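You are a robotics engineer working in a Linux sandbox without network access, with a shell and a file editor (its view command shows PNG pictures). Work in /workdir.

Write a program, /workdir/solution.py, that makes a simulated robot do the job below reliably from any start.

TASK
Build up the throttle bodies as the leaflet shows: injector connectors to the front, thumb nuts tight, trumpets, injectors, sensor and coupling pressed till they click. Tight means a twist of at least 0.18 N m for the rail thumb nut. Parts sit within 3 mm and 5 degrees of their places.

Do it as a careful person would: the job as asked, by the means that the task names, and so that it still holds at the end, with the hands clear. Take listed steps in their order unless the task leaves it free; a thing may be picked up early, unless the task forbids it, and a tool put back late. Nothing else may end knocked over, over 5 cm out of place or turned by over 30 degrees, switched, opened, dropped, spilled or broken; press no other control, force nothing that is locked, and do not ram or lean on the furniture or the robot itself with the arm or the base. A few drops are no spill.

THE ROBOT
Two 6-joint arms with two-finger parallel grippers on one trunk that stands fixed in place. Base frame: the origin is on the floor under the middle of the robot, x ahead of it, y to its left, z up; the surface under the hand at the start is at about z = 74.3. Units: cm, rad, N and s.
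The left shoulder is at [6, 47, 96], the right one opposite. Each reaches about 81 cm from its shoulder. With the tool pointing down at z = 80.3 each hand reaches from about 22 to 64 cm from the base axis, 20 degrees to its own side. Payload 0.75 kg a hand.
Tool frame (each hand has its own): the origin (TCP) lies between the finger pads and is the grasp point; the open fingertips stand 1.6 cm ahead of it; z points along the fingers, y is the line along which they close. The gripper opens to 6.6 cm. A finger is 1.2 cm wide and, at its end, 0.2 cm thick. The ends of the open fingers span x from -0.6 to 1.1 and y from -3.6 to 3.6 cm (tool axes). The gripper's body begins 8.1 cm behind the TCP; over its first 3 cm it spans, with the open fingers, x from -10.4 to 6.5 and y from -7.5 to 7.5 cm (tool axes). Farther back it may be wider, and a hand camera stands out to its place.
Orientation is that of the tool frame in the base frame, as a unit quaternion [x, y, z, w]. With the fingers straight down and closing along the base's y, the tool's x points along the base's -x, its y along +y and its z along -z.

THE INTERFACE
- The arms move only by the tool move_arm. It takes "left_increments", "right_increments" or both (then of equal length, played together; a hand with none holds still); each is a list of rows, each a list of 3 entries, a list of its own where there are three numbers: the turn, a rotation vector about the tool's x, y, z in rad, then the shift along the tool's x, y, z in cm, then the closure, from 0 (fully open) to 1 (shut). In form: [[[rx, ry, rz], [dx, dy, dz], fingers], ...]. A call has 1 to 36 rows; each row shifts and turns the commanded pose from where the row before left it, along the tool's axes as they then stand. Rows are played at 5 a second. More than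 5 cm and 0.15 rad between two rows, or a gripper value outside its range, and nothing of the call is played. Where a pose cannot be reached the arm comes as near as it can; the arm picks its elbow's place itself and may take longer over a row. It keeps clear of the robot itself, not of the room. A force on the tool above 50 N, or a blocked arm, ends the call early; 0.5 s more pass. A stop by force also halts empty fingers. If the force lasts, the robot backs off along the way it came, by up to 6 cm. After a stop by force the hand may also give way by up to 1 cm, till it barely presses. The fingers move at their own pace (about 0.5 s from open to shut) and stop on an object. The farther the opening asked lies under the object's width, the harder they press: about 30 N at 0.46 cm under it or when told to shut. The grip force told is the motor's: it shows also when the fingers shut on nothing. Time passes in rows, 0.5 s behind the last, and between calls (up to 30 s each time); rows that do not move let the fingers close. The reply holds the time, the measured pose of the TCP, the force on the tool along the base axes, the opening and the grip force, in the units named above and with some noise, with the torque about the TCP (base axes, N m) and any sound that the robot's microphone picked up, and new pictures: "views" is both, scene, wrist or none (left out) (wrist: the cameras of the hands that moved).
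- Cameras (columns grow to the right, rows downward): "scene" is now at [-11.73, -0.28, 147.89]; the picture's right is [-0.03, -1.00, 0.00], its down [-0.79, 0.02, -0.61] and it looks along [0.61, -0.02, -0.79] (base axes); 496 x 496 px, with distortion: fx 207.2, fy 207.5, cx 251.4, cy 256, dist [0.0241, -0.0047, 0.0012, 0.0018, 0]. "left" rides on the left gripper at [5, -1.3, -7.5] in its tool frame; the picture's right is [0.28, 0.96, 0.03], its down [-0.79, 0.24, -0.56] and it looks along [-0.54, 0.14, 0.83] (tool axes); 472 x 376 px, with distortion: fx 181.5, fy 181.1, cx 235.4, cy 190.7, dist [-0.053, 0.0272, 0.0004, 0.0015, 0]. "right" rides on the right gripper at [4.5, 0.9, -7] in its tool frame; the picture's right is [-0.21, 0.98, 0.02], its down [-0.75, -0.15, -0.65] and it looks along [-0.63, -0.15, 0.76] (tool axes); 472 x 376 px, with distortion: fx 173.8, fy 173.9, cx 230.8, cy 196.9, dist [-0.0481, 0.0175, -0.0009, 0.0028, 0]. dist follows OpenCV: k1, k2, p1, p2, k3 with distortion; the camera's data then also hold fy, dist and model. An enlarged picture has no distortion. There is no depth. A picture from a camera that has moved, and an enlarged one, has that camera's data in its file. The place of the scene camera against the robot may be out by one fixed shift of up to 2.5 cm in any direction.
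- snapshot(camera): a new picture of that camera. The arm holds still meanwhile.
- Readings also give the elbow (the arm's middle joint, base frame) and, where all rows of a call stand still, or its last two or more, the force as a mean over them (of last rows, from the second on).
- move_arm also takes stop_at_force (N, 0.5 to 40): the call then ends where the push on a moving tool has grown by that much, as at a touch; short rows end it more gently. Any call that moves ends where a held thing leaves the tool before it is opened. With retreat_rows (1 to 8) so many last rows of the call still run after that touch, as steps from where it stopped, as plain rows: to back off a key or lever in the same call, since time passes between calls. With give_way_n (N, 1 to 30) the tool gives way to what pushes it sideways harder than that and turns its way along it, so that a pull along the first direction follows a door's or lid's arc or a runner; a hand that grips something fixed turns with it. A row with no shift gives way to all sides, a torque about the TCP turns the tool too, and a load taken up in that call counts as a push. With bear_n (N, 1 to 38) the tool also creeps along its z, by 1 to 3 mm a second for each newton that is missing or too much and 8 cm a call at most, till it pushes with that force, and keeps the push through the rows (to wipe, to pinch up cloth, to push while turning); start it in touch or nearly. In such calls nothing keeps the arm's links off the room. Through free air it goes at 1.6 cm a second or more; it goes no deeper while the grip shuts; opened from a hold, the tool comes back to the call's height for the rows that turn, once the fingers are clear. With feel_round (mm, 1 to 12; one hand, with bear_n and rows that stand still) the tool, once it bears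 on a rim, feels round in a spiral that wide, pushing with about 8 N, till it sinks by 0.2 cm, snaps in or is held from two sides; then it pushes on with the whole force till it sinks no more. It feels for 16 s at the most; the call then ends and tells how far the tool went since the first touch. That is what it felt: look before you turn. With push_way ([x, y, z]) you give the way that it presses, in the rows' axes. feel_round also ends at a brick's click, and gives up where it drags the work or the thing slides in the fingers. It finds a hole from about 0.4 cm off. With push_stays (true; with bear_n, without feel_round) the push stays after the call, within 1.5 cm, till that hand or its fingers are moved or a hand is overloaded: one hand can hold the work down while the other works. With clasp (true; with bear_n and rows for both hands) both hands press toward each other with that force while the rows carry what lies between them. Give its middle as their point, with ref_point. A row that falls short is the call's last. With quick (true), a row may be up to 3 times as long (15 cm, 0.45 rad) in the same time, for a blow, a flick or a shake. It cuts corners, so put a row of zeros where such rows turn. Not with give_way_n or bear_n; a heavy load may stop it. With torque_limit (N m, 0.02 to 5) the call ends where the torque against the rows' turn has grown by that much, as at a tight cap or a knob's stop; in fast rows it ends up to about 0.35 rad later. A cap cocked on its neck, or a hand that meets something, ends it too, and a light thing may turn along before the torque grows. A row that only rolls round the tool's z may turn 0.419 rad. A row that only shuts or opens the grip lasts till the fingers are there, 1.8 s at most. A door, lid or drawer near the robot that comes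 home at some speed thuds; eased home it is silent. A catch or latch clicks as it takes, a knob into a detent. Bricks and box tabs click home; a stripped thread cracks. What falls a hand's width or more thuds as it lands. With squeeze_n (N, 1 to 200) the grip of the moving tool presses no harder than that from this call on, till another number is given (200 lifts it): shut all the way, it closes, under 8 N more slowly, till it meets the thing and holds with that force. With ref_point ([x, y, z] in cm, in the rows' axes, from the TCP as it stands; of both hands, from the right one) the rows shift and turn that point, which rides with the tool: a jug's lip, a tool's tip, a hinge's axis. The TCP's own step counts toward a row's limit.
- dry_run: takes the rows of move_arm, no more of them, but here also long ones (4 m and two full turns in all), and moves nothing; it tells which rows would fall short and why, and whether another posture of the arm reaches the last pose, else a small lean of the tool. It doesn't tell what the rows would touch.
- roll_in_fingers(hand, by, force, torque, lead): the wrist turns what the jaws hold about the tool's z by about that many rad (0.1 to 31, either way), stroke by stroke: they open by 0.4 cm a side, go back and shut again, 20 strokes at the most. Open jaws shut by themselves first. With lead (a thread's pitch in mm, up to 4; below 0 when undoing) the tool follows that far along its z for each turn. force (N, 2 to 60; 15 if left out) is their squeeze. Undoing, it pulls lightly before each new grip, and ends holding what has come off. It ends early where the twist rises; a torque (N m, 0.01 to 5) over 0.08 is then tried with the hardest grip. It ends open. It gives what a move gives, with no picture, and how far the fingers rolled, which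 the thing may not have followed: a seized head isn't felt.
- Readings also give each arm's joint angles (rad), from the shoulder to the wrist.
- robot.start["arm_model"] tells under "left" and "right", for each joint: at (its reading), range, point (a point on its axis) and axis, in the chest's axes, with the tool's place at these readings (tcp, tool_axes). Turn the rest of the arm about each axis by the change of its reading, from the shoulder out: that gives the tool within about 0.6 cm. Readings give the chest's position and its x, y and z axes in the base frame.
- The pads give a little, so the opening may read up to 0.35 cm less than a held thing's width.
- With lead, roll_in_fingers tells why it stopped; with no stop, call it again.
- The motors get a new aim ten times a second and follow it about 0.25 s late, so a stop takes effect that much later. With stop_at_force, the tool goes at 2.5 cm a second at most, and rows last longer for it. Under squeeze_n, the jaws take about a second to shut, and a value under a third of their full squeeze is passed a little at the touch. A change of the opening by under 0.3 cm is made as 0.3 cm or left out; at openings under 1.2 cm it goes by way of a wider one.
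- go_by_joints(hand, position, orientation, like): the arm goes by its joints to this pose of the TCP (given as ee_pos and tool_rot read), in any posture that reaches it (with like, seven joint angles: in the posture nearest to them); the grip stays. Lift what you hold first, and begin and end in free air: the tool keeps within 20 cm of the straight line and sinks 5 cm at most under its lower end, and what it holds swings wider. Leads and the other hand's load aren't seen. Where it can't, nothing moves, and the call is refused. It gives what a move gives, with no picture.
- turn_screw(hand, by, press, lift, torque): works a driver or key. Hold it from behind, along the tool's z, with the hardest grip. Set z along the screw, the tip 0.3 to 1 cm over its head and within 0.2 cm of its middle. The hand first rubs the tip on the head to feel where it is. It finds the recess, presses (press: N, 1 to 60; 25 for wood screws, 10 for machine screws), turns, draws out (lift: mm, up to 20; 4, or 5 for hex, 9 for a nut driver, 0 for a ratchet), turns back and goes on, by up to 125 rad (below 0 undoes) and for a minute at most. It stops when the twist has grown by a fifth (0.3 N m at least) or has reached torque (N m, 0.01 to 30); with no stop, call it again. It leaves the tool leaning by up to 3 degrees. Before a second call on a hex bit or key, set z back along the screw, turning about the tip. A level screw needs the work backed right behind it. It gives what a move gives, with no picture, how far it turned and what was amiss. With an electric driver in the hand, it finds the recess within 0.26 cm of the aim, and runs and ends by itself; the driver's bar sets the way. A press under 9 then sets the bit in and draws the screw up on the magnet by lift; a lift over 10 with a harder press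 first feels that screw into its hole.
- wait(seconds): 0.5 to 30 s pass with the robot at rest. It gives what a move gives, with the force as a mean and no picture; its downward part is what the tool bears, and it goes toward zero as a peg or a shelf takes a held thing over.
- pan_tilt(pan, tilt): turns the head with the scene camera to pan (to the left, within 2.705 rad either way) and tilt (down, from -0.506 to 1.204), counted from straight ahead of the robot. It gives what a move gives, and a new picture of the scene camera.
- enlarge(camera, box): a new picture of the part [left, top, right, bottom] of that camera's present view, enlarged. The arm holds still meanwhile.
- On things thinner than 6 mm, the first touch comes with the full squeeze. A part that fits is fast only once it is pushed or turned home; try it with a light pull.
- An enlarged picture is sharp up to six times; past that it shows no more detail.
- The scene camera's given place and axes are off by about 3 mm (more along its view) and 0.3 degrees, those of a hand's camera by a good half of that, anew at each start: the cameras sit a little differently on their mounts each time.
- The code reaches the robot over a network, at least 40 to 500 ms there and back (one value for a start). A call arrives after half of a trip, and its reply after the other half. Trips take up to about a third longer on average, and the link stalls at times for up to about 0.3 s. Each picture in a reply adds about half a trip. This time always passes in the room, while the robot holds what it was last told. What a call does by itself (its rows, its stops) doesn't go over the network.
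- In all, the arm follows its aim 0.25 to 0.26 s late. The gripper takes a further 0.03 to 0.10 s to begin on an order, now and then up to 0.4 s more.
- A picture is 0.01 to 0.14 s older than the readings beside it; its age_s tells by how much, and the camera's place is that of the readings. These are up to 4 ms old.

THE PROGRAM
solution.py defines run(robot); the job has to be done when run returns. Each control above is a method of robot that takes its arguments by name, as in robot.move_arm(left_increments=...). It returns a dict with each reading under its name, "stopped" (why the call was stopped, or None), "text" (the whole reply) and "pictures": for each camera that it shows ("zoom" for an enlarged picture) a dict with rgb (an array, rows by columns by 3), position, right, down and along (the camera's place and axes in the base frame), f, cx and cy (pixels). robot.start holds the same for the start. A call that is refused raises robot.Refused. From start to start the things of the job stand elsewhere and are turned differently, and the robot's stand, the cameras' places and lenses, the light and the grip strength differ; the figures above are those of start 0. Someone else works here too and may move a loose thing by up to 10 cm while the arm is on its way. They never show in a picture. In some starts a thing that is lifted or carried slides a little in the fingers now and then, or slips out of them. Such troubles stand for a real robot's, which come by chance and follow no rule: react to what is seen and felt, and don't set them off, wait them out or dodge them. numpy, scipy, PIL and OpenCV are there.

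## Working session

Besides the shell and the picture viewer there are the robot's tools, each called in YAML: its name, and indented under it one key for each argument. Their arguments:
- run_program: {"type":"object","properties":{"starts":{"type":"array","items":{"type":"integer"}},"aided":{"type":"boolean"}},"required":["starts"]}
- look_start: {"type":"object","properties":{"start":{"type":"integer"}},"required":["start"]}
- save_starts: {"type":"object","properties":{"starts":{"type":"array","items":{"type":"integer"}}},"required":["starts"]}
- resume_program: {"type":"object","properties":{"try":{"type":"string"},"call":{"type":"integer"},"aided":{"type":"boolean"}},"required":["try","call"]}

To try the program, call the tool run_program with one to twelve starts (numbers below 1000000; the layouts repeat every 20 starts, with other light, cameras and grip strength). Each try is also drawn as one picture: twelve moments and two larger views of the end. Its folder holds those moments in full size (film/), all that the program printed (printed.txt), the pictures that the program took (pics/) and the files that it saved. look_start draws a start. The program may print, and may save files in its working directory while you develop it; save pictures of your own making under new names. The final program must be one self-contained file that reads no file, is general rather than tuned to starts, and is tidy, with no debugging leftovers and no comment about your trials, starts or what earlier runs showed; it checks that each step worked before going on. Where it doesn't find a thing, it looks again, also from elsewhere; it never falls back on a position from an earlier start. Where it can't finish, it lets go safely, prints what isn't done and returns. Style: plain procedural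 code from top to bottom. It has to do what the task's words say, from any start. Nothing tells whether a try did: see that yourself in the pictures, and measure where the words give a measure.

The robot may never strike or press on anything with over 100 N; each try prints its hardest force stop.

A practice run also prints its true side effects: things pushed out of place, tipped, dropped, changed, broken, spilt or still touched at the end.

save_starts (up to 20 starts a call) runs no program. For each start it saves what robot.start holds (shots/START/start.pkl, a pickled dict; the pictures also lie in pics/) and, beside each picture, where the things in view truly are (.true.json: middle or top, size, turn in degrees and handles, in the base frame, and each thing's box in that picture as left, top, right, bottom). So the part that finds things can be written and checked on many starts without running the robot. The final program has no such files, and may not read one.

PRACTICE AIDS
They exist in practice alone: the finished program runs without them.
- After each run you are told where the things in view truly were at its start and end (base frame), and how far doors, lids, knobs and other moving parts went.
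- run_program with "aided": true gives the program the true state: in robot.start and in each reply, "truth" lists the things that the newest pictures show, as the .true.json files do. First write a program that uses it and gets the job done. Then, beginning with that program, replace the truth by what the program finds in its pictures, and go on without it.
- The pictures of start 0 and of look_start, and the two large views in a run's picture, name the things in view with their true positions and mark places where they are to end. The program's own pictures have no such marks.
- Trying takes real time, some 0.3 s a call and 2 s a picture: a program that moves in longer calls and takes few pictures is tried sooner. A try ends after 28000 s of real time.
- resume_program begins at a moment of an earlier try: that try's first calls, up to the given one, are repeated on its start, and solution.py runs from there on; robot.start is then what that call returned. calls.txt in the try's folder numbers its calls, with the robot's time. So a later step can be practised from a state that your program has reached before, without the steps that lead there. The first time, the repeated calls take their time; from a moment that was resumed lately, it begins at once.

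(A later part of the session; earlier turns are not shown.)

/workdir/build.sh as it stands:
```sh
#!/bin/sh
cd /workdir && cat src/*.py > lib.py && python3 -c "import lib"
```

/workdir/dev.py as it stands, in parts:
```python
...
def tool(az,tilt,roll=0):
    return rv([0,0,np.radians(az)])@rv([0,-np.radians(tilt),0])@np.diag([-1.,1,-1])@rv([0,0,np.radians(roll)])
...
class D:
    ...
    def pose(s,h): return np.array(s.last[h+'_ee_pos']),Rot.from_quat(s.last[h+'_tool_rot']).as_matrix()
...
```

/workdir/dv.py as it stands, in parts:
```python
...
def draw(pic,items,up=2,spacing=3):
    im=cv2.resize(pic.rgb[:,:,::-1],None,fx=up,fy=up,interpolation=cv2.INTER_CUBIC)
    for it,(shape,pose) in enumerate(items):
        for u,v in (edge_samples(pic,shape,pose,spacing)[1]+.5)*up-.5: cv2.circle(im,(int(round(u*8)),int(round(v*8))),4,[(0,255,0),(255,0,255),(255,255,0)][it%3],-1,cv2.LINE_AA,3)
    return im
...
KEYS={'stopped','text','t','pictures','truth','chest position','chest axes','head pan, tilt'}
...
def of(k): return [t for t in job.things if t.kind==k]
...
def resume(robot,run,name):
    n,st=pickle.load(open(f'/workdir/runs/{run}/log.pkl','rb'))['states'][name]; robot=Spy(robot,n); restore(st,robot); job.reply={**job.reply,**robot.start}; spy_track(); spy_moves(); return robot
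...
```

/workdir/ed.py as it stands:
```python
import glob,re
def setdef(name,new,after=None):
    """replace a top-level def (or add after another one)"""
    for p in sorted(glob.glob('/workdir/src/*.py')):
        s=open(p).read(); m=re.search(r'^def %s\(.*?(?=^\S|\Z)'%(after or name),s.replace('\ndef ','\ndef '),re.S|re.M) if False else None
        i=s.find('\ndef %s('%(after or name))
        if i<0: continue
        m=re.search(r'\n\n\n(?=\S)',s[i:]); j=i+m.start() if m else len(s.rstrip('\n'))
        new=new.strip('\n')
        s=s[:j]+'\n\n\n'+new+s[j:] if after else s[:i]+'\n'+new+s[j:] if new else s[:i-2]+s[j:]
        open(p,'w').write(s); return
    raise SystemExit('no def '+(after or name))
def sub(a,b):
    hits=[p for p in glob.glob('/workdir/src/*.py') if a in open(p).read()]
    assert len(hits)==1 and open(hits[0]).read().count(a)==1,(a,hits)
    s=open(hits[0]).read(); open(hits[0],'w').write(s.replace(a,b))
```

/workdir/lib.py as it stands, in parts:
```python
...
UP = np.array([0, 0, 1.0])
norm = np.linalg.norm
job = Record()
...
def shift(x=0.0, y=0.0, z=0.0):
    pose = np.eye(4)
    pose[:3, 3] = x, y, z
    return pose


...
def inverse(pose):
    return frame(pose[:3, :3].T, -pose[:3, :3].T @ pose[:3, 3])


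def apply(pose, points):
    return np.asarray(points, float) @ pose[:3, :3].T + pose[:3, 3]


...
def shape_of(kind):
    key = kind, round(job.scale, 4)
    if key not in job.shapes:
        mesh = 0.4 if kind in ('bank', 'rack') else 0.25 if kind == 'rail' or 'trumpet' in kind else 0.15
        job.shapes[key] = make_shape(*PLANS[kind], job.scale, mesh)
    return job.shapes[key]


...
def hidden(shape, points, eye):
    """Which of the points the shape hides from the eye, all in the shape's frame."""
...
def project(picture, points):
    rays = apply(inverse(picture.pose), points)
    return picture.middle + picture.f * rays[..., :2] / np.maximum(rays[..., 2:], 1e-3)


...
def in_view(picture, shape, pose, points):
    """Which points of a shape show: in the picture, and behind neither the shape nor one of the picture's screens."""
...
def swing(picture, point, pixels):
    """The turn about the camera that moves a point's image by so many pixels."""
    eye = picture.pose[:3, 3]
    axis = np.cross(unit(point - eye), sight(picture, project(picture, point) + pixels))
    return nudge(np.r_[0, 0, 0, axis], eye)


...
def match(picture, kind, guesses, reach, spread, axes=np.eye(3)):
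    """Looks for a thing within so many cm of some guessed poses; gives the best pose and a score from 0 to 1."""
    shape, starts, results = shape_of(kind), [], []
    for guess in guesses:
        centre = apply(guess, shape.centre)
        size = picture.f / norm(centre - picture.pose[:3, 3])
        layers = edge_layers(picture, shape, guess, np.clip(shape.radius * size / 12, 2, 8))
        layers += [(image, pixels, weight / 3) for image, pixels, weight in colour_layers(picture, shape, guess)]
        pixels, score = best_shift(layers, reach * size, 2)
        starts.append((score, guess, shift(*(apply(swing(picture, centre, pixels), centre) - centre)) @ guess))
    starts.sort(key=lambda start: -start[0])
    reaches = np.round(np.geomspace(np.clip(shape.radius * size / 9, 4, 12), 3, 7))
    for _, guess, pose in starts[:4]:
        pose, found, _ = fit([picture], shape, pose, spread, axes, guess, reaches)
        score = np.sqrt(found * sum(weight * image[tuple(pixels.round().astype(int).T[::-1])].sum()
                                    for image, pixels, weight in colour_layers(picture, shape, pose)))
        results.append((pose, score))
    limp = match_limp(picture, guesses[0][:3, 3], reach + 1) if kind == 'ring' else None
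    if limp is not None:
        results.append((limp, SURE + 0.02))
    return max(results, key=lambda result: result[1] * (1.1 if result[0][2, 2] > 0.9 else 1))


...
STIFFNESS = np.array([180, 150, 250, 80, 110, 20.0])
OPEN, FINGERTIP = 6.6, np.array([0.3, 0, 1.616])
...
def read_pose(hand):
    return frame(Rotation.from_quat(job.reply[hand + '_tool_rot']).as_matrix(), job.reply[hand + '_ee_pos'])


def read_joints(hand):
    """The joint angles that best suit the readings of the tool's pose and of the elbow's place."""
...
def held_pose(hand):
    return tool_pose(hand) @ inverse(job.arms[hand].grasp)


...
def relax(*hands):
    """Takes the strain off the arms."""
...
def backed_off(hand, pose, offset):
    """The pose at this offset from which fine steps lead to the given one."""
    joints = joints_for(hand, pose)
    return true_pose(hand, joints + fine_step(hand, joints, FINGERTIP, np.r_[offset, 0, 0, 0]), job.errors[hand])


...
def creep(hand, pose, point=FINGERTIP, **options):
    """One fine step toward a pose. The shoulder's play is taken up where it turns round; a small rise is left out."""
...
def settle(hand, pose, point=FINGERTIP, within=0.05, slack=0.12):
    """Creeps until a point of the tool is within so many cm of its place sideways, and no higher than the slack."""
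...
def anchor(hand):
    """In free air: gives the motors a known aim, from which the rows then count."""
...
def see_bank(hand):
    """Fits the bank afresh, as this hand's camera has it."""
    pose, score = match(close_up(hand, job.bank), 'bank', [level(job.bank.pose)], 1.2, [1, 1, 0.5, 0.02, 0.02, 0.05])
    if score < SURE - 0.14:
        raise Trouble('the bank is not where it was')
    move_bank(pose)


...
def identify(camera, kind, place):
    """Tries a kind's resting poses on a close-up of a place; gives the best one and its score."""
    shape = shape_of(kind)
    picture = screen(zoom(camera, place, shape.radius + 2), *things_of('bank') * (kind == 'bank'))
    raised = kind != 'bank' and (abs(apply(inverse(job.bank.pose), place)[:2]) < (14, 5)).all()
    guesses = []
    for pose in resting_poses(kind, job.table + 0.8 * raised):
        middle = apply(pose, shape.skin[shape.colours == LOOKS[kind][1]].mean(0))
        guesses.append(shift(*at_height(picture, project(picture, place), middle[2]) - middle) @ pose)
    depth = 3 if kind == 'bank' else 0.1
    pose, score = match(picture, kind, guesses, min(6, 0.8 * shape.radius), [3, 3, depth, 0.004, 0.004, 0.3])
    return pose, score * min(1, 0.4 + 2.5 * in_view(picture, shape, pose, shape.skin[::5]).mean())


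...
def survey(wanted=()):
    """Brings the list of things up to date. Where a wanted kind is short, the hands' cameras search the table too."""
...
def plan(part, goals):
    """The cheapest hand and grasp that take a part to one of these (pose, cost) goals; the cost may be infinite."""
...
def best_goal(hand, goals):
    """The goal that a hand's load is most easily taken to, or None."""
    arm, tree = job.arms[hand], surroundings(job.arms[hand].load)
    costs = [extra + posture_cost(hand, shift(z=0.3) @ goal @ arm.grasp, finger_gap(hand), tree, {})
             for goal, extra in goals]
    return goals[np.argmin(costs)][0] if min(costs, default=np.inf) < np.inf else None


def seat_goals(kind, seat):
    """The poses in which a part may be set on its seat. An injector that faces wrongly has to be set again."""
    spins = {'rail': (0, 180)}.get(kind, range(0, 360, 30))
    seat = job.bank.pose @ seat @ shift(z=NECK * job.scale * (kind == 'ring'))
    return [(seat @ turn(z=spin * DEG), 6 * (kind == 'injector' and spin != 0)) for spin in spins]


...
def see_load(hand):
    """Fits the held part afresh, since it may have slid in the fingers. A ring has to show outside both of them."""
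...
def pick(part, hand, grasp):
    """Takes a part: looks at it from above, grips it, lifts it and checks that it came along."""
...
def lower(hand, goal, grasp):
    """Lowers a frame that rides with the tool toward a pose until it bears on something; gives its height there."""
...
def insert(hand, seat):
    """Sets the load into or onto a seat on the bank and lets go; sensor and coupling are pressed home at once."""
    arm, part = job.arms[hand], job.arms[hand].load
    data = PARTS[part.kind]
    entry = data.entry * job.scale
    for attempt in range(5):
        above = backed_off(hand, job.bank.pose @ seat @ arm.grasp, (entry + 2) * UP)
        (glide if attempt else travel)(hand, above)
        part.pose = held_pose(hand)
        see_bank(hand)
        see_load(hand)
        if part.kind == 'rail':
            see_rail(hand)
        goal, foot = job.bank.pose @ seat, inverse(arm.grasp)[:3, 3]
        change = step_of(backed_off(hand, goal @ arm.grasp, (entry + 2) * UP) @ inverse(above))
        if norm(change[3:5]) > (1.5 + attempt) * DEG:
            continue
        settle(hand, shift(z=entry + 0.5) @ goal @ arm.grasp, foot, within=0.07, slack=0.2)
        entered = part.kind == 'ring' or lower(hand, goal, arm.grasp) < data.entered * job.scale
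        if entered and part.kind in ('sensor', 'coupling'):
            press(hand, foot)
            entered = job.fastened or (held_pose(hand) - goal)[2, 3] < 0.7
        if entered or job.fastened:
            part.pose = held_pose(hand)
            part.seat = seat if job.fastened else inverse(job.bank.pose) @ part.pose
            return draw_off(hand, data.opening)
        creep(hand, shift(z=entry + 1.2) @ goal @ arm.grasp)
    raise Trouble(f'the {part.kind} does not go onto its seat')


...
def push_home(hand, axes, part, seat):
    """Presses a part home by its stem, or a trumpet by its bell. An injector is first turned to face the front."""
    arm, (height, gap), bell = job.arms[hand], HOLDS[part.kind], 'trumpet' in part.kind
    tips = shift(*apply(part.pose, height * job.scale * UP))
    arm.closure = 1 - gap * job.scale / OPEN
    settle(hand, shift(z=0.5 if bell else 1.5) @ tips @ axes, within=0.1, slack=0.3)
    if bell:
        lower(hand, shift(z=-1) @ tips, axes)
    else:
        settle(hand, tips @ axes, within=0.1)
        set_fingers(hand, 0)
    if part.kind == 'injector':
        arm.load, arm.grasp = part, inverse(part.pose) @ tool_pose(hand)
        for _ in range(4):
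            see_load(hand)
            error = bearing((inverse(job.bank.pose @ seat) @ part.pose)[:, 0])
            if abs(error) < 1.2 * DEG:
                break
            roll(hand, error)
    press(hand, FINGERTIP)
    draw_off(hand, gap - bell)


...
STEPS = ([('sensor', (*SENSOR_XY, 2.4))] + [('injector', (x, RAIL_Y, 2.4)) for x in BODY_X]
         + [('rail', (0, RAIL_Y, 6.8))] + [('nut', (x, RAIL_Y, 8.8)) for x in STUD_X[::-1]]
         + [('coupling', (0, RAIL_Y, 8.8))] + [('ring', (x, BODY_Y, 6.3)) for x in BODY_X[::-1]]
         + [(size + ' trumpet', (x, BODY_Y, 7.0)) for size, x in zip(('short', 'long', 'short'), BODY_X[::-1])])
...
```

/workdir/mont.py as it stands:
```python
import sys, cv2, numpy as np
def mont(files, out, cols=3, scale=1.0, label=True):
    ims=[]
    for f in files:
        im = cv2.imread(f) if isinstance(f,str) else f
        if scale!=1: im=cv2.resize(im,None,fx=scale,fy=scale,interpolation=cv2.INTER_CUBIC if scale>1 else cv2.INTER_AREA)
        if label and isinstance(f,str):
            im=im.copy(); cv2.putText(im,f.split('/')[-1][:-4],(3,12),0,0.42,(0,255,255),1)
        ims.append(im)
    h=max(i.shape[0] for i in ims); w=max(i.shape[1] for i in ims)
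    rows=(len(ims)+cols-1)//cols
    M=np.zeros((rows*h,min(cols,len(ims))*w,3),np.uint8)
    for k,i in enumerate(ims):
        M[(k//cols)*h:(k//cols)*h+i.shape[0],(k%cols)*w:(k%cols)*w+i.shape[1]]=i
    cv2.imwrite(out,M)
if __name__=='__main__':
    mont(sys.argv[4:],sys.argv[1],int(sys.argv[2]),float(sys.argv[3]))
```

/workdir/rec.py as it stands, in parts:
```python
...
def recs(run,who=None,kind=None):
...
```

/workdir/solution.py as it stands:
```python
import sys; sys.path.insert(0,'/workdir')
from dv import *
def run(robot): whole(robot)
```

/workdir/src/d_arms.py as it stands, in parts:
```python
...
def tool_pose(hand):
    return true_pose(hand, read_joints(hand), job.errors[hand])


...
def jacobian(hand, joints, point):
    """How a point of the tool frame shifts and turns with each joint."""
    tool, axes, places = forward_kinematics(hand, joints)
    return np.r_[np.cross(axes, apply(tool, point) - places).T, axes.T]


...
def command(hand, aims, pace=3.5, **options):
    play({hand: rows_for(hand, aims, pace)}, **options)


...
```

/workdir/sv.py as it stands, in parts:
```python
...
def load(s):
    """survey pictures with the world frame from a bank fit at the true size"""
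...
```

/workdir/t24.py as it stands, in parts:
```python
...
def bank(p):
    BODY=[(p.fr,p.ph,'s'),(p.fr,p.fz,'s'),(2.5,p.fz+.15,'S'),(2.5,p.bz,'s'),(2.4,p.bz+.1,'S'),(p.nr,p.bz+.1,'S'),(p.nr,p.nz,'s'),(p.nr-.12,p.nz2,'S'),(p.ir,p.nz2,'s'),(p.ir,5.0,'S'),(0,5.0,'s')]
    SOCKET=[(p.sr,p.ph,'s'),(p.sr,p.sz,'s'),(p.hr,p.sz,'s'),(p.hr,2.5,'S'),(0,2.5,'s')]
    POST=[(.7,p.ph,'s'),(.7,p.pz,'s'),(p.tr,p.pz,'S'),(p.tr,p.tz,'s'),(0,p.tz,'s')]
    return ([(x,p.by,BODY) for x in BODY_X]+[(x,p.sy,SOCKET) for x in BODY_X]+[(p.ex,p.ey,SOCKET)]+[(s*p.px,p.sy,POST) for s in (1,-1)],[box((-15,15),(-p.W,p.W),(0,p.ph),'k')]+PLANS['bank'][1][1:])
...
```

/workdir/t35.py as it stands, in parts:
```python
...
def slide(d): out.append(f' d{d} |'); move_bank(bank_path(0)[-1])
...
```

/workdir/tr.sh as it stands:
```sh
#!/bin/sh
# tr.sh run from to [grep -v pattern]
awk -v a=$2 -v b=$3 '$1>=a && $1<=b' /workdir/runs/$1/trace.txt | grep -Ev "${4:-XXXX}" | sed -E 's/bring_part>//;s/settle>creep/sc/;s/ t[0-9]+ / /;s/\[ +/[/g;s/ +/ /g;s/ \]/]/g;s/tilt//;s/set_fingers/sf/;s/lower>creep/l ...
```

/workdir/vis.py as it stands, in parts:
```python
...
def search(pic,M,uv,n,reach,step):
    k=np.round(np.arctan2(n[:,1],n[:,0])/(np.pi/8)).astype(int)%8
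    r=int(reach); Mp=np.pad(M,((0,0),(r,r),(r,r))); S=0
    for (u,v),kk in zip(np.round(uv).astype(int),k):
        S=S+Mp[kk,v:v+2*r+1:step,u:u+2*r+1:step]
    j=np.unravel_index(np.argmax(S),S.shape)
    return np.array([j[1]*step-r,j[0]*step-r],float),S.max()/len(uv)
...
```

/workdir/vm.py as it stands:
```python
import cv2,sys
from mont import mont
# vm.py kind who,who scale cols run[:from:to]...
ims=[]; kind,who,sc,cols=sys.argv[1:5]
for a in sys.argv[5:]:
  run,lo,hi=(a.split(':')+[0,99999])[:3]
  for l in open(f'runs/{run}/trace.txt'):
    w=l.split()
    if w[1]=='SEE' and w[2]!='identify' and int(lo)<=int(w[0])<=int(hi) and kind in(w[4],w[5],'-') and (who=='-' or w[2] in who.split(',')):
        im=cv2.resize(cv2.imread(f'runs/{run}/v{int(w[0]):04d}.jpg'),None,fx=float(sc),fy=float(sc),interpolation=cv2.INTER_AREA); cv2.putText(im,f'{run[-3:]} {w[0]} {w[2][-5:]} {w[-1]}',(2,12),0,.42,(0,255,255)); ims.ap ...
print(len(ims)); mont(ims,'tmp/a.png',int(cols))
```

```bash
cd /workdir && cat > pr.sh <<'E'
#!/bin/sh
# pr.sh runprefix : troubles per run, repeated ones folded
for d in /workdir/runs/$1*; do echo "== $(basename $d)"; awk '$2=="MARK"{m=$3} $2=="PRINT"{n=$1; $1=$2=""; sub(/ *Trying again: /,""); k=substr($0,1,70); if(k==last&&m==lm){c++}else{if(last!="")printf "%s; ",(c>1?" x"c:""); printf "[%s]%s %s",m,n,k; c=1; last=k; lm=m}} END{if(last!="")print (c>1?" x"c:"")}' $d/trace.txt | cut -c1-${2:-500}; done
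E
chmod +x pr.sh; ./pr.sh 039; sort -k4 -n tmp/mem.log | tail -1
```

```text
== 039_start200
[-2]97 the coupling is not where it was; [-1]193 the bank is not where it was; [0]236 the fingers missed the injector; [3]489 the rail does not go onto its seat
== 039_start202
[-1]223 the sensor does not go onto its seat; [0]314 the fingers missed the injector x9; [0]457 the injector is not where it was; [0]476 the fingers missed the injector x4
== 039_start204
[3]364 the fingers missed the rail
== 039_start206
[-2]166 a move was stopped: stopped in row 16 (left hand): the held thing left; [-2]203 a move was stopped: stopped in row 21 (left hand): the held thing left; [2]405 the fingers missed the injector x8; [2]549 the injector is not in the fingers as it should be
== 039_start207
[-1]273 the sensor does not go onto its seat; [3]555 the rail does not go onto its seat
== 039_start211
[0]264 the fingers missed the injector; [2]397 the fingers missed the injector; [9]936 the ring is not in the fingers as it should be; [9]995 no ring is to be found x12
== 039_start213
[0]245 the injector is not where it was x14
== 039_start217
[0]173 the fingers missed the injector x2; [4]499 the nut does not go onto its seat x4; [8]984 the ring is not in the fingers as it should be; [9]1103 no ring is to be found x14
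17:36 Mem: 3984 1386 2160 13 675 2598 0.41 0.59 0.45 3/162 6671
```

```bash
cd /workdir && ./tr.sh 039_start202 306 316 'identify' | cut -c1-115; for s in 202 206 211 217 200 207; do echo $s $(grep -A12 "SEE see_loose . injector" runs/039_start$s/trace.txt | grep "pick>set_fingers" | grep -o "gap[0-9.]*" | tr -d 'gap' | paste -sd' '); done; grep -A12 "SEE see_loose . rail" runs/039_start204/trace.txt | grep -v identify | sed -E 's/bring_part>//;s/settle>creep/sc/;s/ +/ /g' | cut -c1-110; rm -f tmp/a.png; python3 vm.py - see_loose,see_load .5 7 039_start202:300:330 039_start213:240:260 039_start204:350:370 039_start206:390:405 039_start206:535:550 039_start211:920:940 039_start217:960:990
```

```text
308 SEE survey s bank [0.62 0.04 -0.01 0. -0.02 -0.28] q 0.64
309 pick>travel l - p[-21.91 20.28 9.57] [13.6 7.1] yaw-151.3 F[2 -1 3] gap4.47 g0.0 T-0.01 
310 SEE see_loose l injector [0.16 0.55 -0.42 0.18 0.18 -2.68] q 0.78
311 pick>sc l - p[-22.07 20.72 7.27] [14.5 6.8] yaw-154.1 F[-1 0 3] gap2.38 g0.0 T-0.02 
312 pick>sc l - p[-22.13 21.01 5.42] [14.2 7.3] yaw-153.7 F[-2 1 2] gap2.38 g0.0 T0.01 
313 pick>sc l - p[-21.91 21.13 4.36] [14.2 7.4] yaw-153.7 F[-3 0 2] gap2.38 g0.1 T-0.09 
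314 pick>sf l - p[-21.67 21.13 4.38] [14.4 7.6] yaw-154.0 F[1 0 5] gap1.4 g31.0 T-0.01 
314 PRINT Trying again: the fingers missed the injector
315 recover>relax l - p[-21.66 21.11 4.41] [14.4 7.4] yaw-154.0 F[1 0 0] gap1.4 g31.0 T-0.03 
316 recover>sf l - p[-21.65 21.15 4.42] [14.4 7.6] yaw-154.0 F[2 -1 0] gap2.9 g0.1 T-0.08 
202 1.4 1.4 1.4 1.4 1.4 1.4 1.4 1.4 1.4 1.4 1.43 1.38 1.43
206 0.69 0.69 1.32 1.35 1.32 1.32 1.32 1.32 1.32 1.32 0.69
211 1.31 0.7 0.7 1.33 0.7
217 1.4 1.23 0.73 0.73 0.73
200 1.28 0.76 0.76 0.76
207 0.7 0.72 0.7
355 SEE see_loose l rail [ 0.35 -0.1 -0.64 -0.07 -0.2 -0.51] q 0.87
356 t612 pick>sc l - p[-23.84 33.71 3. ] tilt[ 7.8 27. ] yaw162.8 F[0 1 2] gap3.23 g0.0 T0.0 
357 t614 pick>sc l - p[-23.78 34.06 1.42] tilt[ 8. 27.8] yaw162.9 F[-8 3 3] gap3.23 g0.1 T-0.02 
358 t615 pick>sc l - p[-23.89 34.4 1.61] tilt[ 8.7 28.6] yaw163.0 F[16 -6 -4] gap3.23 g0.0 T0.04 
359 t617 pick>sc l - p[-23.87 34.76 0.72] tilt[ 8.8 30. ] yaw163.2 F[3 0 2] gap3.23 g0.0 T0.0 
360 t618 pick>sc l - p[-23.87 34.78 0.5 ] tilt[ 8.8 30.1] yaw163.3 F[-4 2 5] gap3.23 g0.1 T-0.02 
361 t619 pick>sc l - p[-23.87 34.79 0.49] tilt[ 8.7 30. ] yaw163.1 F[-13 6 8] gap3.23 g0.2 T0.07 
362 t621 pick>sc l - p[-23.86 34.79 0.48] tilt[ 8.7 30. ] yaw163.1 F[-18 7 10] gap3.26 g1.0 T0.02 
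363 t622 pick>relax l - p[-23.77 35.01 1.05] tilt[ 8.7 30.1] yaw163.3 F[-2 0 0] gap3.23 g0.0 T0.0 
364 t624 pick>set_fingers l - p[-23.7 35.2 1.42] tilt[ 8.9 30.5] yaw163.0 F[ 2 -1 0] gap0.0 g23.6 T0.0 
364 PRINT Trying again: the fingers missed the rail
365 t625 recover>relax l - p[-23.75 35.26 1.64] tilt[ 8.6 30.4] yaw163.0 F[-9 3 0] gap0.0 g24.3 T0.01 
366 t626 recover>set_fingers l - p[-23.67 35.36 1.72] tilt[ 8.8 30.7] yaw163.0 F[-2 0 0] gap1.5 g0.0 T-0.01 
11
```

View /workdir/tmp/a.png

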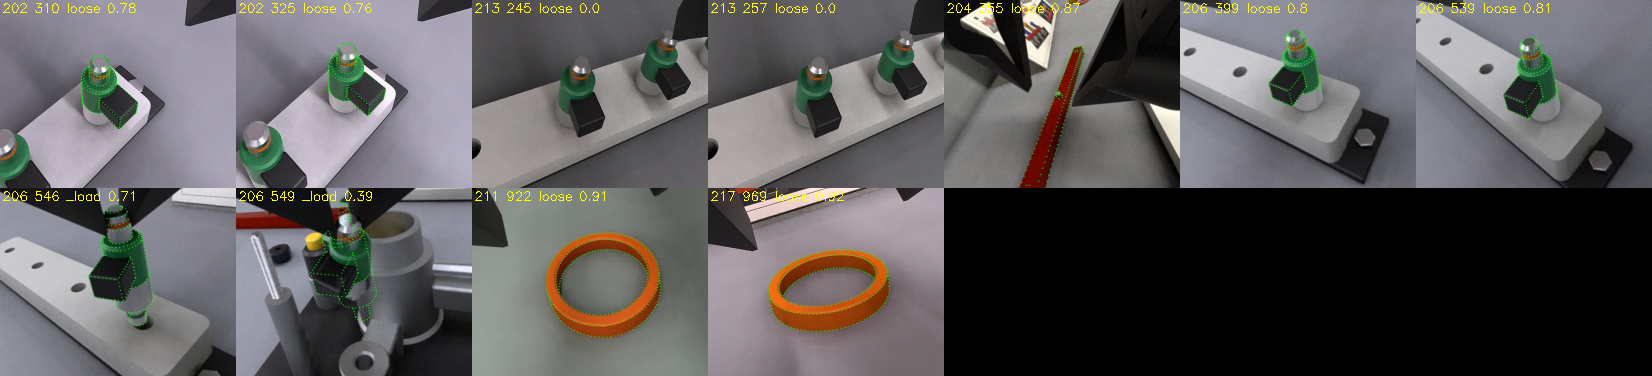

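```bash
cd /workdir && cat rec.py | head -30; python3 - <<'E'
from dv import *
r=pickle.load(open('runs/039_start213/m0245.pkl','rb')); job.scale=r.scale; job.shapes={}
print(r.pic.pose[:3,3], r.guesses[0][:3,3], r.guesses[0][2,2], r.pose[:3,3], r.gap, r.pic.f, r.pic.middle, project(r.pic,r.guesses[0][:3,3]))
eye=r.pic.pose[:3,3]; W=apply(r.guesses[0],shape_of('injector').skin[::20])
for k,P in r.things:
    b=inverse(P); h=hidden(shape_of(k),apply(b,W),apply(b,eye)).mean()
    if h: print(k,P[:3,3],P[2,2],h)
E
grep "identify" runs/039_start213/trace.txt | head -24 | cut -c1-90 | sed -E 's/SEE identify //;s/ +/ /g' | paste -sd';'
```

```text
from dv import *
import glob
def recs(run,who=None,kind=None):
    S=pickle.load(open(f'runs/{run}/log.pkl','rb'))['states']; restore(S[list(S)[0]][1])
    for f in sorted(glob.glob(f'runs/{run}/m[0-9]*.pkl')):
        r=pickle.load(open(f,'rb'))
        if (who and r.who not in who) or (kind and r.kind!=kind): continue
        job.scale=r.scale; job.greys=r.greys
        r.pic.screens=[(shape_of(k),p) for k,p in r.things]
        if r.tool is not None: r.pic.screens.append((finger_shape(r.gap-.1),r.tool))
        yield r
[52.58 23.08 90.3 ] [58.54 17.95 74.33] 0.9999999937630764 [57.88 14.38 74.55] 4.47 613.7 [212.  481.6] [260.63 155.24]
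rack [58.4  16.06 73.77] 0.9999999584780297 0.09722222222222222
9 bank [ 51.7 -12.1 75.1] up 1.0 q 0.67;15 bank [ 51.5 -12.1 75.3] up 1.0 q 0.69;59 rail [64.6 -8.7 75.2] up 1.0 q 0.8;62 rail [64.7 -9.5 74.7] up 0.0 q 0.88;63 long trumpet [ 53.7 -38.2 76.6] up 1.0 q 0.69;65 short trumpet [ 55.1 -49.4 75.6] up 1.0 q 0.84;66 short trumpet [ 60.9 -55. 75.6] up 1.0 q 0.81;68 ring [ 28.6 -20.6 74.1] up 1.0 q 0.97;69 ring [ 34. -13.1 74.1] up 1.0 q 0.96;70 ring [ 40.3 -62. 74.1] up 1.0 q 0.97;71 injector [58. 18. 76.8] up 1.0 q 0.68;72 injector [57.6 13.6 76.8] up 1.0 q 0.68;73 injector [57.2 9.3 76.8] up 1.0 q 0.68;75 sensor [ 79.1 -31.9 74.8] up 0.0 q 0.53;76 sensor [59. 22.3 76.3] up 1.0 q 0.61;80 coupling [32.2 1.6 75.4] up 1.0 q 0.8;82 nut [77.5 -6.2 75. ] up 0.0 q 0.49;83 nut [50. 26.5 74.5] up 1.0 q 0.8;84 nut [41.1 14.5 74.5] up 1.0 q 0.81;87 nut [48.1 67.2 75. ] up 0.0 q 0.56;255 injector [58. 18. 76.8] up 1.0 q 0.71;267 injector [58. 18. 76.8] up 1.0 q 0.72;279 injector [58. 18. 76.8] up 1.0 q 0.71;291 injector [59.7 17.9 74.5] up -0.0 q 0.81
```

```bash
cd /workdir && sed -n 130,137p src/b_shapes.py; python3 - <<'E'
from rec import *
for r in recs('039_start213',['see_loose'],'injector'):
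    sh=shape_of('injector'); eye=r.pic.pose[:3,3]; W=apply(r.guesses[0],sh.skin[::20])
    print([(i,round(hidden(b,apply(inverse(P),W),apply(inverse(P),eye)).mean(),2)) for i,(b,P) in enumerate(r.pic.screens)][-3:], in_view(r.pic,sh,r.guesses[0],sh.skin[::20]).mean())
    print(apply(inverse(r.tool),r.guesses[0][:3,3]),apply(inverse(r.tool),eye), r.tool[:3,2], r.pic.rgb.shape)
    for g in r.guesses[:3]: p,q=match(r.pic,'injector',[g],*r.args[0]); print(p[:3,3],q)
    p,q=match(r.pic,'injector',r.guesses,*r.args[0]); print(p[:3,3],p[2,2],q)
    cv2.imwrite('tmp/a.png',draw(r.pic,[(sh,r.guesses[0])],1)[::-1,::-1]); break
E
```

```text
    for planes in shape.hulls:
        rate = ray @ planes[:, :3].T + 1e-12
        far = -(points @ planes[:, :3].T + planes[:, 3] + 0.005) / rate
        enter, leave = np.where(rate < 0, far, -1e9).max(1), np.where(rate > 0, far, 1e9).min(1)
        covered |= (leave > enter) & (leave > 0.03) & (enter < length)
    return covered


[(13, np.float64(0.0)), (14, np.float64(0.0)), (15, np.float64(0.0))] 0.3055555555555556
[ 1.76  0.27 10.49] [ 5.29 -0.91 -6.92] [ 0.16 -0.19 -0.97] (376, 472, 3)
[58.29 18.51 74.25] 0.7926235491056385
[58.27 18.53 74.32] 0.7812795335517225
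[58.31 18.5  74.17] 0.792368926505453
[57.88 14.38 74.55] 0.00024525521845175245 0.0
```

```bash
cd /workdir && python3 - <<'E'
from ed import *
sub("""        starts.append((score, guess, shift(*(apply(swing(picture, centre, pixels), centre) - centre)) @ guess))
    starts.sort(key=lambda start: -start[0])
""","""        pose = shift(*(apply(swing(picture, centre, pixels), centre) - centre)) @ guess
        starts.append((score * plainness(picture, shape, pose), guess, pose))
    starts[1:] = sorted(starts[1:], key=lambda start: -start[0])
""")
sub("in starts[:4]:","in starts[:5]:")
setdef('plainness','''
def plainness(picture, shape, pose):
    """1 for a shape in plain view, less for one of which little shows."""
    return min(1, 0.4 + 2.5 * in_view(picture, shape, pose, shape.skin[::len(shape.skin) // 400 * 2 + 1]).mean())
''',after='in_view')
sub("score * min(1, 0.4 + 2.5 * in_view(picture, shape, pose, shape.skin[::5]).mean())","score * plainness(picture, shape, pose)")
sub("""    raised = kind != 'bank' and""","""    on_plate = kind != 'bank' and""")
sub("0.8 * raised)","0.8 * on_plate)")
E
./build.sh; cat > ins.py <<'E'
import sys,re,numpy as np
# per insertion attempt: last lower position, relative to first-see; outcome
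kind=sys.argv[1]
for run in sys.argv[2:]:
    out=[]; last=None; prev=None
    for l in open(f'runs/{run}/trace.txt'):
        w=l.split()
        m=re.search(r' ([lr]) %s p\[(.*?)\] tilt\[(.*?)\] yaw(\S+) F\[(.*?)\]'%kind,l)
        if m and 'insert>settle' in l: prev=m
        if m and 'insert>lower' in l: last=(w[0],m)
        elif last and w[1][0]=='t':
            n,m=last; f=lambda s:','.join(s.split()); out.append(f"{n} {f(prev[2])}>{f(m[2])} t{f(m[3])}"+(f" y{m[4]}" if kind=='rail' else '')+f" F{f(m[5])} {'NO' if 'insert>creep' in l else 'ok'}"); last=None
    print(run[-3:],' | '.join(out))
E
python3 ins.py sensor 039_start202 039_start207; python3 ins.py rail 039_start200 039_start207 039_start211 039_start217; python3 ins.py nut 039_start217 | cut -c1-700; python3 -c "
import pickle,dv
for s in(200,202,204,206,207,211,213,217): print(s,round(pickle.load(open(f'runs/039_start{s}/log.pkl','rb'))['states']['-2'][1]['scale'],3),end=' ')"
```

```text
202 179 -12.47,2.92,3.97>-12.56,2.89,3.14 t0.7,0.3 F-6,8,13 NO | 189 -12.44,2.92,3.9>-12.46,2.91,3.23 t-0.6,-0.5 F-3,5,14 NO | 200 -12.48,2.86,3.84>-12.49,2.91,3.24 t-0.1,-0.2 F-7,8,12 NO | 212 -12.46,2.83,3.8>-12.37,3.06,3.31 t-0.7,-0.7 F-2,2,9 NO | 222 -12.47,2.85,3.93>-12.55,2.91,3.1 t-0.1,-0.1 F-8,9,14 NO | 240 -12.47,2.79,3.88>-12.48,2.86,3.19 t0.4,0.3 F-6,6,10 NO | 254 -12.47,2.8,3.82>-12.57,2.91,3.12 t0.2,-0.4 F-5,5,9 NO | 266 -12.46,2.8,3.8>-12.54,2.89,3.16 t-0.3,-0.1 F-4,5,9 NO | 277 -12.44,2.8,3.93>-12.45,2.94,3.25 t-0.4,0.1 F-4,7,9 NO | 293 -12.46,2.81,3.8>-12.6,2.89,3.07 t0.,-0.3 F-5,7,12 ok
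207 231 -12.37,2.92,4.17>-12.45,2.91,3.31 t0.3,0.1 F-6,8,12 NO | 239 -12.43,2.88,3.81>-12.2,2.96,3.56 t-0.8,-0.7 F-1,2,9 NO | 248 -12.46,2.79,3.76>-12.51,2.97,3.41 t0.2,0.1 F-10,10,11 NO | 262 -12.42,2.78,3.7>-12.43,3.,3.41 t-0.3,-0.4 F-5,4,10 NO | 272 -12.42,2.82,3.96>-12.44,2.96,3.52 t-0.,0.4 F-11,12,13 NO | 294 -12.45,2.87,3.77>-12.48,2.95,2.32 t0.1,-0. F0,4,11 ok
200 453 -0.04,-3.44,10.57>0.03,-3.31,9.21 t-1.1,-1.1 y-0.1 F0,2,11 NO | 476 -0.03,-3.4,10.57>-0.03,-3.32,8.86 t-1.,0. y0.1 F2,2,11 NO | 488 0.05,-3.27,10.83>0.09,-3.26,10.02 t2.5,1.5 y-0.0 F-6,9,7 NO | 529 -0.04,-3.35,10.55>0.01,-3.31,6.51 t-0.8,-0.8 y-179.4 F-7,15,11 ok
207 508 -0.03,-3.25,10.21>-0.02,-3.33,9.73 t-2.5,-2. y-0.3 F-4,6,8 NO | 523 -0.09,-3.17,10.37>0.17,-3.11,10.27 t-3.2,-1.9 y0.0 F-2,3,4 NO | 538 -0.08,-3.27,10.24>-0.02,-3.27,9.87 t0.8,0.8 y0.0 F-7,9,8 NO | 554 -0.04,-3.35,10.32>-0.01,-3.19,8.79 t-0.7,-0.5 y0.2 F0,1,10 NO | 585 0.01,-3.31,10.38>-0.02,-3.2,8.64 t-0.4,-0.3 y-0.0 F-7,14,9 NO | 612 -0.01,-3.31,10.3>0.07,-3.22,6.34 t0.8,0.6 y0.1 F0,6,12 ok
211 496 -0.05,-3.15,9.88>-0.07,-3.03,9.27 t-0.8,-0.8 y0.1 F-4,7,8 NO | 509 -0.05,-3.1,9.84>-0.04,-3.06,9.3 t0.1,-0.2 y0.1 F-4,9,10 NO | 532 -0.06,-3.15,9.97>-0.05,-3.13,5.93 t0.,0.3 y0.0 F-4,5,11 ok
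217 394 -0.04,-3.42,10.64>0.06,-3.38,9.17 t-2.9,-0.9 y179.8 F3,-7,10 NO | 425 -0.03,-3.4,10.7>0.1,-3.27,6.6 t0.2,0. y179.9 F-4,12,11 ok
217 460 -11.18,-3.43,10.54>-11.17,-3.29,10.28 t-1.6,-1.4 F-4,6,11 NO | 469 -11.15,-3.34,10.73>-11.14,-3.29,10.29 t-0.8,-0.5 F-5,6,10 NO | 481 -11.22,-3.34,10.69>-11.23,-3.34,10.29 t-0.6,-0.2 F-3,3,10 NO | 489 -11.28,-3.36,10.54>-11.05,-3.26,10.36 t-1.1,-0.5 F-4,3,8 NO | 498 -11.22,-3.33,10.54>-11.1,-3.27,10.3 t-1.8,-1.3 F-3,5,7 NO | 515 -11.26,-3.36,10.56>-11.15,-3.34,10.3 t-2.,-1.3 F0,0,12 NO | 530 -11.25,-3.18,10.74>-11.11,-3.29,10.28 t-0.9,-0.2 F-2,2,9 NO | 538 -11.21,-3.33,10.5>-11.11,-3.21,10.37 t-1.3,-1. F-3,4,7 NO | 548 -11.25,-3.32,10.58>-11.22,-3.15,10.3 t-0.8,-0.9 F-6,9,11 NO | 558 -11.24,-3.35,10.53>-11.09,-3.25,10.35 t-1.8,-1. F-3,4,8 NO | 577 -11.26,-3.37,10.36>-11.23,-3.32,10.2
200 0.988 202 0.96 204 0.944 206 0.922 207 0.953 211 0.92 213 0.926 217 0.975 
```

```bash
cd /workdir && grep -l feel_round runs/*/solution.py runs/*/calls.txt *.py | tr '\n' ' '; grep -h -i "felt\|feel" runs/01[0-9]*/printed.txt runs/02[0-3]*/printed.txt | cut -c1-330 | head -8; grep -h feel_round runs/*/solution.py | cut -c1-200 | head -4; ./tr.sh 039_start202 285 301 | cut -c1-100
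```

```text
285 insert>sc l sensor p[-12.37 3.05 3.81] [-0.6 -0.8] yaw-120.1 F[1 -1 4] gap1.98 g31.1 T-0.06 
286 insert>sc l sensor p[-12.42 2.94 3.83] [-0.4 -0.5] yaw-119.7 F[-2 0 2] gap1.98 g30.9 T-0.04 
287 insert>sc l sensor p[-12.58 2.79 3.79] [-0.1 -0.1] yaw-119.7 F[-4 3 2] gap1.98 g30.9 T-0.02 
288 insert>sc l sensor p[-12.58 2.79 3.79] [-0.1 -0.2] yaw-120.0 F[-3 3 0] gap1.98 g30.4 T0.0 
289 insert>sc l sensor p[-12.46 2.81 3.8] [-0.4 -0.2] yaw-120.0 F[-4 4 2] gap1.98 g31.0 T0.01 
290 insert>lo l sensor p[-12.35 3.04 3.68] [-0.7 -0.5] yaw-120.0 F[0 0 2] gap1.98 g30.9 T0.01 
291 insert>lo l sensor p[-12.39 2.97 3.37] [-0.7 -0.2] yaw-120.0 F[-1 0 2] gap1.98 g31.5 T-0.02 
292 insert>lo l sensor p[-12.56 2.88 3.1] [-0. -0.3] yaw-119.8 F[-4 5 5] gap1.98 g31.2 T0.0 
293 insert>lo l sensor p[-12.6 2.89 3.07] [0. -0.3] yaw-120.0 F[-5 7 12] gap1.98 g31.5 T-0.02 
294 insert>press l sensor p[-12.68 2.82 2.26] [0.2 -0.2] yaw-120.1 F[2 -1 5] gap1.98 g31.1 T0.0 
295 insert>press l sensor p[-12.68 2.82 2.25] [0.2 -0.2] yaw-120.1 F[0 2 9] gap1.98 g30.8 T-0.02 
296 insert>press l sensor p[-12.7 2.83 2.23] [0.4 -0.1] yaw-120.0 F[1 1 14] gap1.98 g30.7 T0.03 
297 insert>press l sensor p[-12.7 2.83 2.23] [0.4 -0.1] yaw-120.0 F[2 1 18] gap1.98 g30.7 T0.08 
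298 insert>press l sensor p[-12.72 2.82 2.23] [0.6 0.] yaw-120.0 F[0 3 21] gap1.98 g31.0 T0.08 
299 insert>press l sensor p[-12.69 2.85 2.21] [0.5 -0.1] yaw-120.0 F[3 -1 27] gap1.98 g31.0 T0.05 
300 EVENT move_arm {'heard': 'snap'} 
300 insert>press l sensor p[-12.7 2.88 2.14] [0.5 0.] yaw-120.0 F[5 -2 28] gap1.98 g31.0 T0.05 snap
301 insert>press l sensor p[-12.68 2.85 2.15] [0.4 0.1] yaw-120.1 F[2 -3 2] gap1.98 g31.1 T0.0 
```

```bash
cd /workdir && grep MARK runs/039_start202/trace.txt | paste -sd' '; python3 - <<'E'
import re,pickle,numpy as np,dv,collections
from lib import *
D=collections.defaultdict(list)
for s in(200,202,204,206,207,211,213,217):
    sc=pickle.load(open(f'runs/039_start{s}/log.pkl','rb'))['states']['-2'][1]['scale']
    for l in open(f'runs/039_start{s}/trace.txt'):
        m=re.search(r'insert>draw_off>relax ([lr]) (.*?) p\[(.*?)\]',l)
        if m and m[2]!='ring':
            p=np.array(m[3].split(),float); k,pl=min([x for x in STEPS if x[0]==m[2]],key=lambda x:norm(np.array(x[1][:2])*sc-p[:2])); D[k[:5],pl[0],m[1]].append(p-np.array(pl)*sc)
for k,v in D.items(): print(*k,len(v),np.mean(v,0),np.std(v,0))
E
cat > solution.py <<'E'
import sys; sys.path.insert(0,'/workdir')
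from dv import *
def run(robot):
    robot=resume(robot,'039_start202','-1'); lib.survey(); part=of('sensor')[0]; seat=shift(*np.array(STEPS[0][1])*job.scale)
    b=plan(part,seat_goals('sensor',seat)); h=b.hand; arm=job.arms[h]; lib.pick(part,h,b.grasp); seat=inverse(job.bank.pose)@best_goal(h,seat_goals('sensor',seat))
    def st(t): P=inverse(job.bank.pose)@held_pose(h); print(t,P[:3,3],np.round(job.reply[h+'_contact_force']),end=' ')
    for k,off in enumerate(((.1,0),(-.55,0),(-.2,.35),(-.2,-.4))):
        (lib.glide if k else lib.travel)(h,backed_off(h,job.bank.pose@seat@arm.grasp,3.2*UP)); lib.see_bank(h); lib.see_load(h)
        goal=job.bank.pose@shift(*off)@seat; foot=inverse(arm.grasp)[:3,3]
        lib.settle(h,shift(z=1.7)@goal@arm.grasp,foot,within=.1,slack=.2); lib.lower(h,goal,arm.grasp); lib.relax(h); st('touch'); t=job.reply['t']
        job.reply=job.robot.move_arm(**{h+'_increments':[[[0]*3,[0]*3,arm.closure]]*2},bear_n=8,feel_round=5,push_way=(-read_pose(h)[2,:3]).tolist())
        st('felt'); print(round(job.reply['t']-t),job.reply['stopped'],{a:b for a,b in job.reply.items() if a not in KEYS and not re.match('(left|right)_',a)})
        try: lib.anchor(h)
        except robot.Refused as e: print(e); arm.aim=read_joints(h)
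        st('anch'); print(); lib.creep(h,shift(z=2.6)@goal@arm.grasp); lib.anchor(h)
    lib.see_bank(h); lib.see_load(h)
E
```

```text
55 MARK -2 158 MARK -1 304 MARK 0 536 MARK 1
senso -13.0 l 8 [-0.06  0.07 -0.06] [0.09 0.05 0.1 ]
injec 7.5 l 6 [0.05 0.02 0.1 ] [0.03 0.03 0.06]
injec 0 l 6 [0.08 0.08 0.07] [0.01 0.03 0.1 ]
injec -7.5 l 5 [0.06 0.08 0.14] [0.02 0.03 0.08]
rail 0 l 4 [ 0.07  0.07 -0.08] [0.05 0.02 0.12]
nut -11.5 l 4 [-0.06  0.06  0.79] [0.03 0.04 0.11]
nut 11.5 l 4 [-0.04  0.04  0.62] [0.02 0.04 0.1 ]
coupl 0 l 4 [ 0.04 -0.08 -0.37] [0.06 0.14 0.39]
short -7.5 r 2 [-0.11 -0.07  0.32] [0.05 0.11 0.18]
long  0 r 2 [-0.14  0.06  0.24] [0.06 0.1  0.11]
short 7.5 r 2 [-0.14  0.1   0.17] [0.09 0.04 0.06]
```

resume_program:
  try: "039_start202"
  call: 158

```text
start 202: the program ran to its end; ended at 397 s after 82 calls; force stops 0; side effects: tb sensor is still touched; picture: runs/040_start202/film.png
truly, at the start (base frame, cm): trumpet seal ring middle [50.6, -39.7, 75.2]; trumpet seal ring middle [37.6, -14.5, 75.2]; trumpet seal ring middle [31.5, -35.1, 75.2]; fuel rail middle [54.5, 43.5, 76.4], turned -10.0 degrees; short intake trumpet middle [60.5, -14.4, 76.8], turned -10.0 degrees; green injector middle [58.9, 30.5, 78.1], turned -95.0 degrees; long intake trumpet middle [44.5, -47.0, 77.9], turned 97.0 degrees; green injector middle [58.4, 25.8, 78.1], turned -95.0 degrees; short intake trumpet middle [49.5, -25.2, 76.8], turned 92.0 degrees; green injector middle [58.0, 21.2, 78.1], turned -95.0 degrees; air pressure sensor middle [59.8, 35.1, 77.5], turned -95.0 degrees; fuel coupling middle [32.7, 16.3, 75.8], turned -39.0 degrees; rail thumb nut middle [32.6, 20.9, 75.6], turned 93.0 degrees; rail thumb nut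 middle [35.2, 38.0, 75.6], turned -89.0 degrees; throttle body bank middle [48.7, -0.3, 79.9], turned -89.0 degrees
truly, at the end (base frame, cm): trumpet seal ring middle [50.6, -39.7, 75.2]; trumpet seal ring middle [40.9, -23.0, 75.2]; trumpet seal ring middle [31.5, -35.1, 75.2]; fuel rail middle [54.5, 43.5, 76.4], turned -10.0 degrees; short intake trumpet middle [60.5, -14.4, 76.8], turned -10.0 degrees; green injector middle [58.9, 30.5, 78.1], turned -95.0 degrees; long intake trumpet middle [44.5, -47.0, 77.9], turned 97.0 degrees; green injector middle [58.4, 25.8, 78.1], turned -95.0 degrees; short intake trumpet middle [49.5, -25.2, 76.8], turned 92.0 degrees; green injector middle [58.0, 21.2, 78.1], turned -95.0 degrees; air pressure sensor middle [39.6, 12.3, 81.6], turned -117.0 degrees; fuel coupling middle [45.6, 29.0, 75.8], turned 155.0 degrees; rail thumb nut middle [32.6, 20.9, 75.6], turned 93.0 degrees; rail thumb nut middle [35.2, 38.0, 75.6], turned -89.0 degrees; throttle body bank middle [36.8, -0.7, 79.9], turned -91.0 degrees; throttle body leaflet middle [79.9, -4.3, 87.4], turned -92.0 degrees
touch [-12.45   2.9    2.56] [ 2. -4.  3.] felt [-12.26   2.92   2.57] [-5. -2.  8.] 18 None {"left joints allow a turn about the tool's z of": [1.92, -4.014], 'the left tool went since the first touch': [-0.05, -0.07, 0.01]}
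anch [-12.23   2.9    2.6 ] [-1.  0.  3.] 
touch [-13.11   2.84   3.48] [ 1. -1.  0.] felt [-12.47   3.38   2.38] [-1.  1.  7.] 13 stopped in row 2 (left hand): it sank and bears again, or is held from two sides; the commanded pose is now the measured one {"left joints allow a turn about the tool's z of": [1.92, -4.014], 'the left tool went since the first touch': [0.08, -0.16, -1.05], 'stopped in row 2 (left hand)': 'it sank and bears again, or is held from two sides; the commanded pose is now the measured one'}
anch [-12.46   3.36   2.41] [-2.  3.  1.] 
touch [-12.56   3.39   3.46] [ 4. -4.  1.] felt [-13.43   5.04   2.19] [-3.  2.  8.] 15 stopped in row 2 (left hand): it sank and bears again, or is held from two sides; the commanded pose is now the measured one {"left joints allow a turn about the tool's z of": [1.92, -4.189], 'the left tool went since the first touch': [1.41, 1.07, -1.3], 'stopped in row 2 (left hand)': 'it sank and bears again, or is held from two sides; the commanded pose is now the measured one'}
anch [-13.4    5.08   2.21] [ 3. -2. -0.] 
touch [-12.58   2.55   3.49] [ 1. -1. -0.] felt [-12.54   2.74   2.4 ] [-1.  0.  7.] 12 stopped in row 2 (left hand): it sank and bears again, or is held from two sides; the commanded pose is now the measured one {"left joints allow a turn about the tool's z of": [1.92, -4.014], 'the left tool went since the first touch': [-0.21, 0.33, -1.04], 'stopped in row 2 (left hand)': 'it sank and bears again, or is held from two sides; the commanded pose is now the measured one'}
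anch [-12.54   2.71   2.41] [1. 1. 1.]
```

```bash
cd /workdir && for k in injector coupling 'short trumpet' 'long trumpet' nut; do echo $k $(python3 ins.py "$k" 039_start200 039_start204 039_start206 039_start207 039_start211 039_start217 | grep -oE 'NO|ok' | sed 's/NO/-/;s/ok/+/' | paste -sd''); done; python3 - <<'E'
from ed import *
setdef('press','''
def pushing(hand):
    """The change of the motors' aim for each newton with which the fingertips are to push down."""
    return -jacobian(hand, read_joints(hand), FINGERTIP)[2] / 100 / STIFFNESS


def stir(hand, radius, twirl):
    """Rubs the load's foot lightly round a circle, turning it to and fro; tells whether it has sunk."""
    relax(hand)
    arm, height = job.arms[hand], held_pose(hand)[2, 3]
    wrist = np.linalg.inv(jacobian(hand, read_joints(hand), inverse(arm.grasp)[:3, 3])[np.ix_((0, 1, 2, 5), (1, 3, 4, 5))])
    rest, aims = arm.aim + 6 * pushing(hand), []
    for angle in np.arange(14) * np.pi / 6:
        shoulder, *rolls = wrist @ (radius * np.cos(angle), radius * np.sin(angle), 0, twirl * np.sin(2.5 * angle))
        aims.append(rest + (0, shoulder, 0, *rolls))
    command(hand, [rest] + aims + [rest] * 2)
    return held_pose(hand)[2, 3] < height - 0.2


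def press(hand, most=42):
    """Pushes straight down, harder and harder, until something clicks or the fingers slide."""
    rest, push, height = job.arms[hand].aim, pushing(hand), tool_pose(hand)[2, 3]
    for force in range(3, most + 1, 3):
        if job.fastened or norm(job.reply[hand + '_contact_force']) > 44 or tool_pose(hand)[2, 3] < height - 1.5:
            break
        command(hand, [rest + force * push] * 3)
    command(hand, [rest] * 2)
''')
sub("press(hand, foot)","press(hand)")
sub("press(hand, FINGERTIP)","press(hand)")
s=open('solution.py').read(); i=s.index("        job.reply=job.robot.move_arm"); j=s.index("lib.creep(h,shift(z=2.6)")
s=s[:i]+"""        for r in(.2,.35,.5,.65):
            if (held_pose(h)-goal)[2,3]<.7: break
            ok=lib.stir(h,r,0); st('')
            if ok: lib.lower(h,shift(*(held_pose(h)-goal)[:2,3])@goal,arm.grasp); st('lo')
        print(); """+s[j:]
s=s.replace("((.1,0),(-.55,0),(-.2,.35),(-.2,-.4))","((.2,0),(-.45,0),(-.15,.3),(-.15,-.35),(.1,-.25))").replace("P[:3,3],np.round(job.reply[h+'_contact_force'])","P[:3,3],round(job.reply[h+'_contact_force'][2])")
open('solution.py','w').write(s)
E
./build.sh
```

```text
injector
coupling
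short trumpet
long trumpet
nutpaste: option requires an argument -- 'd'
Try 'paste --help' for more information.
paste: option requires an argument -- 'd'
Try 'paste --help' for more information.
paste: option requires an argument -- 'd'
Try 'paste --help' for more information.
paste: option requires an argument -- 'd'
Try 'paste --help' for more information.
paste: option requires an argument -- 'd'
Try 'paste --help' for more information.
```

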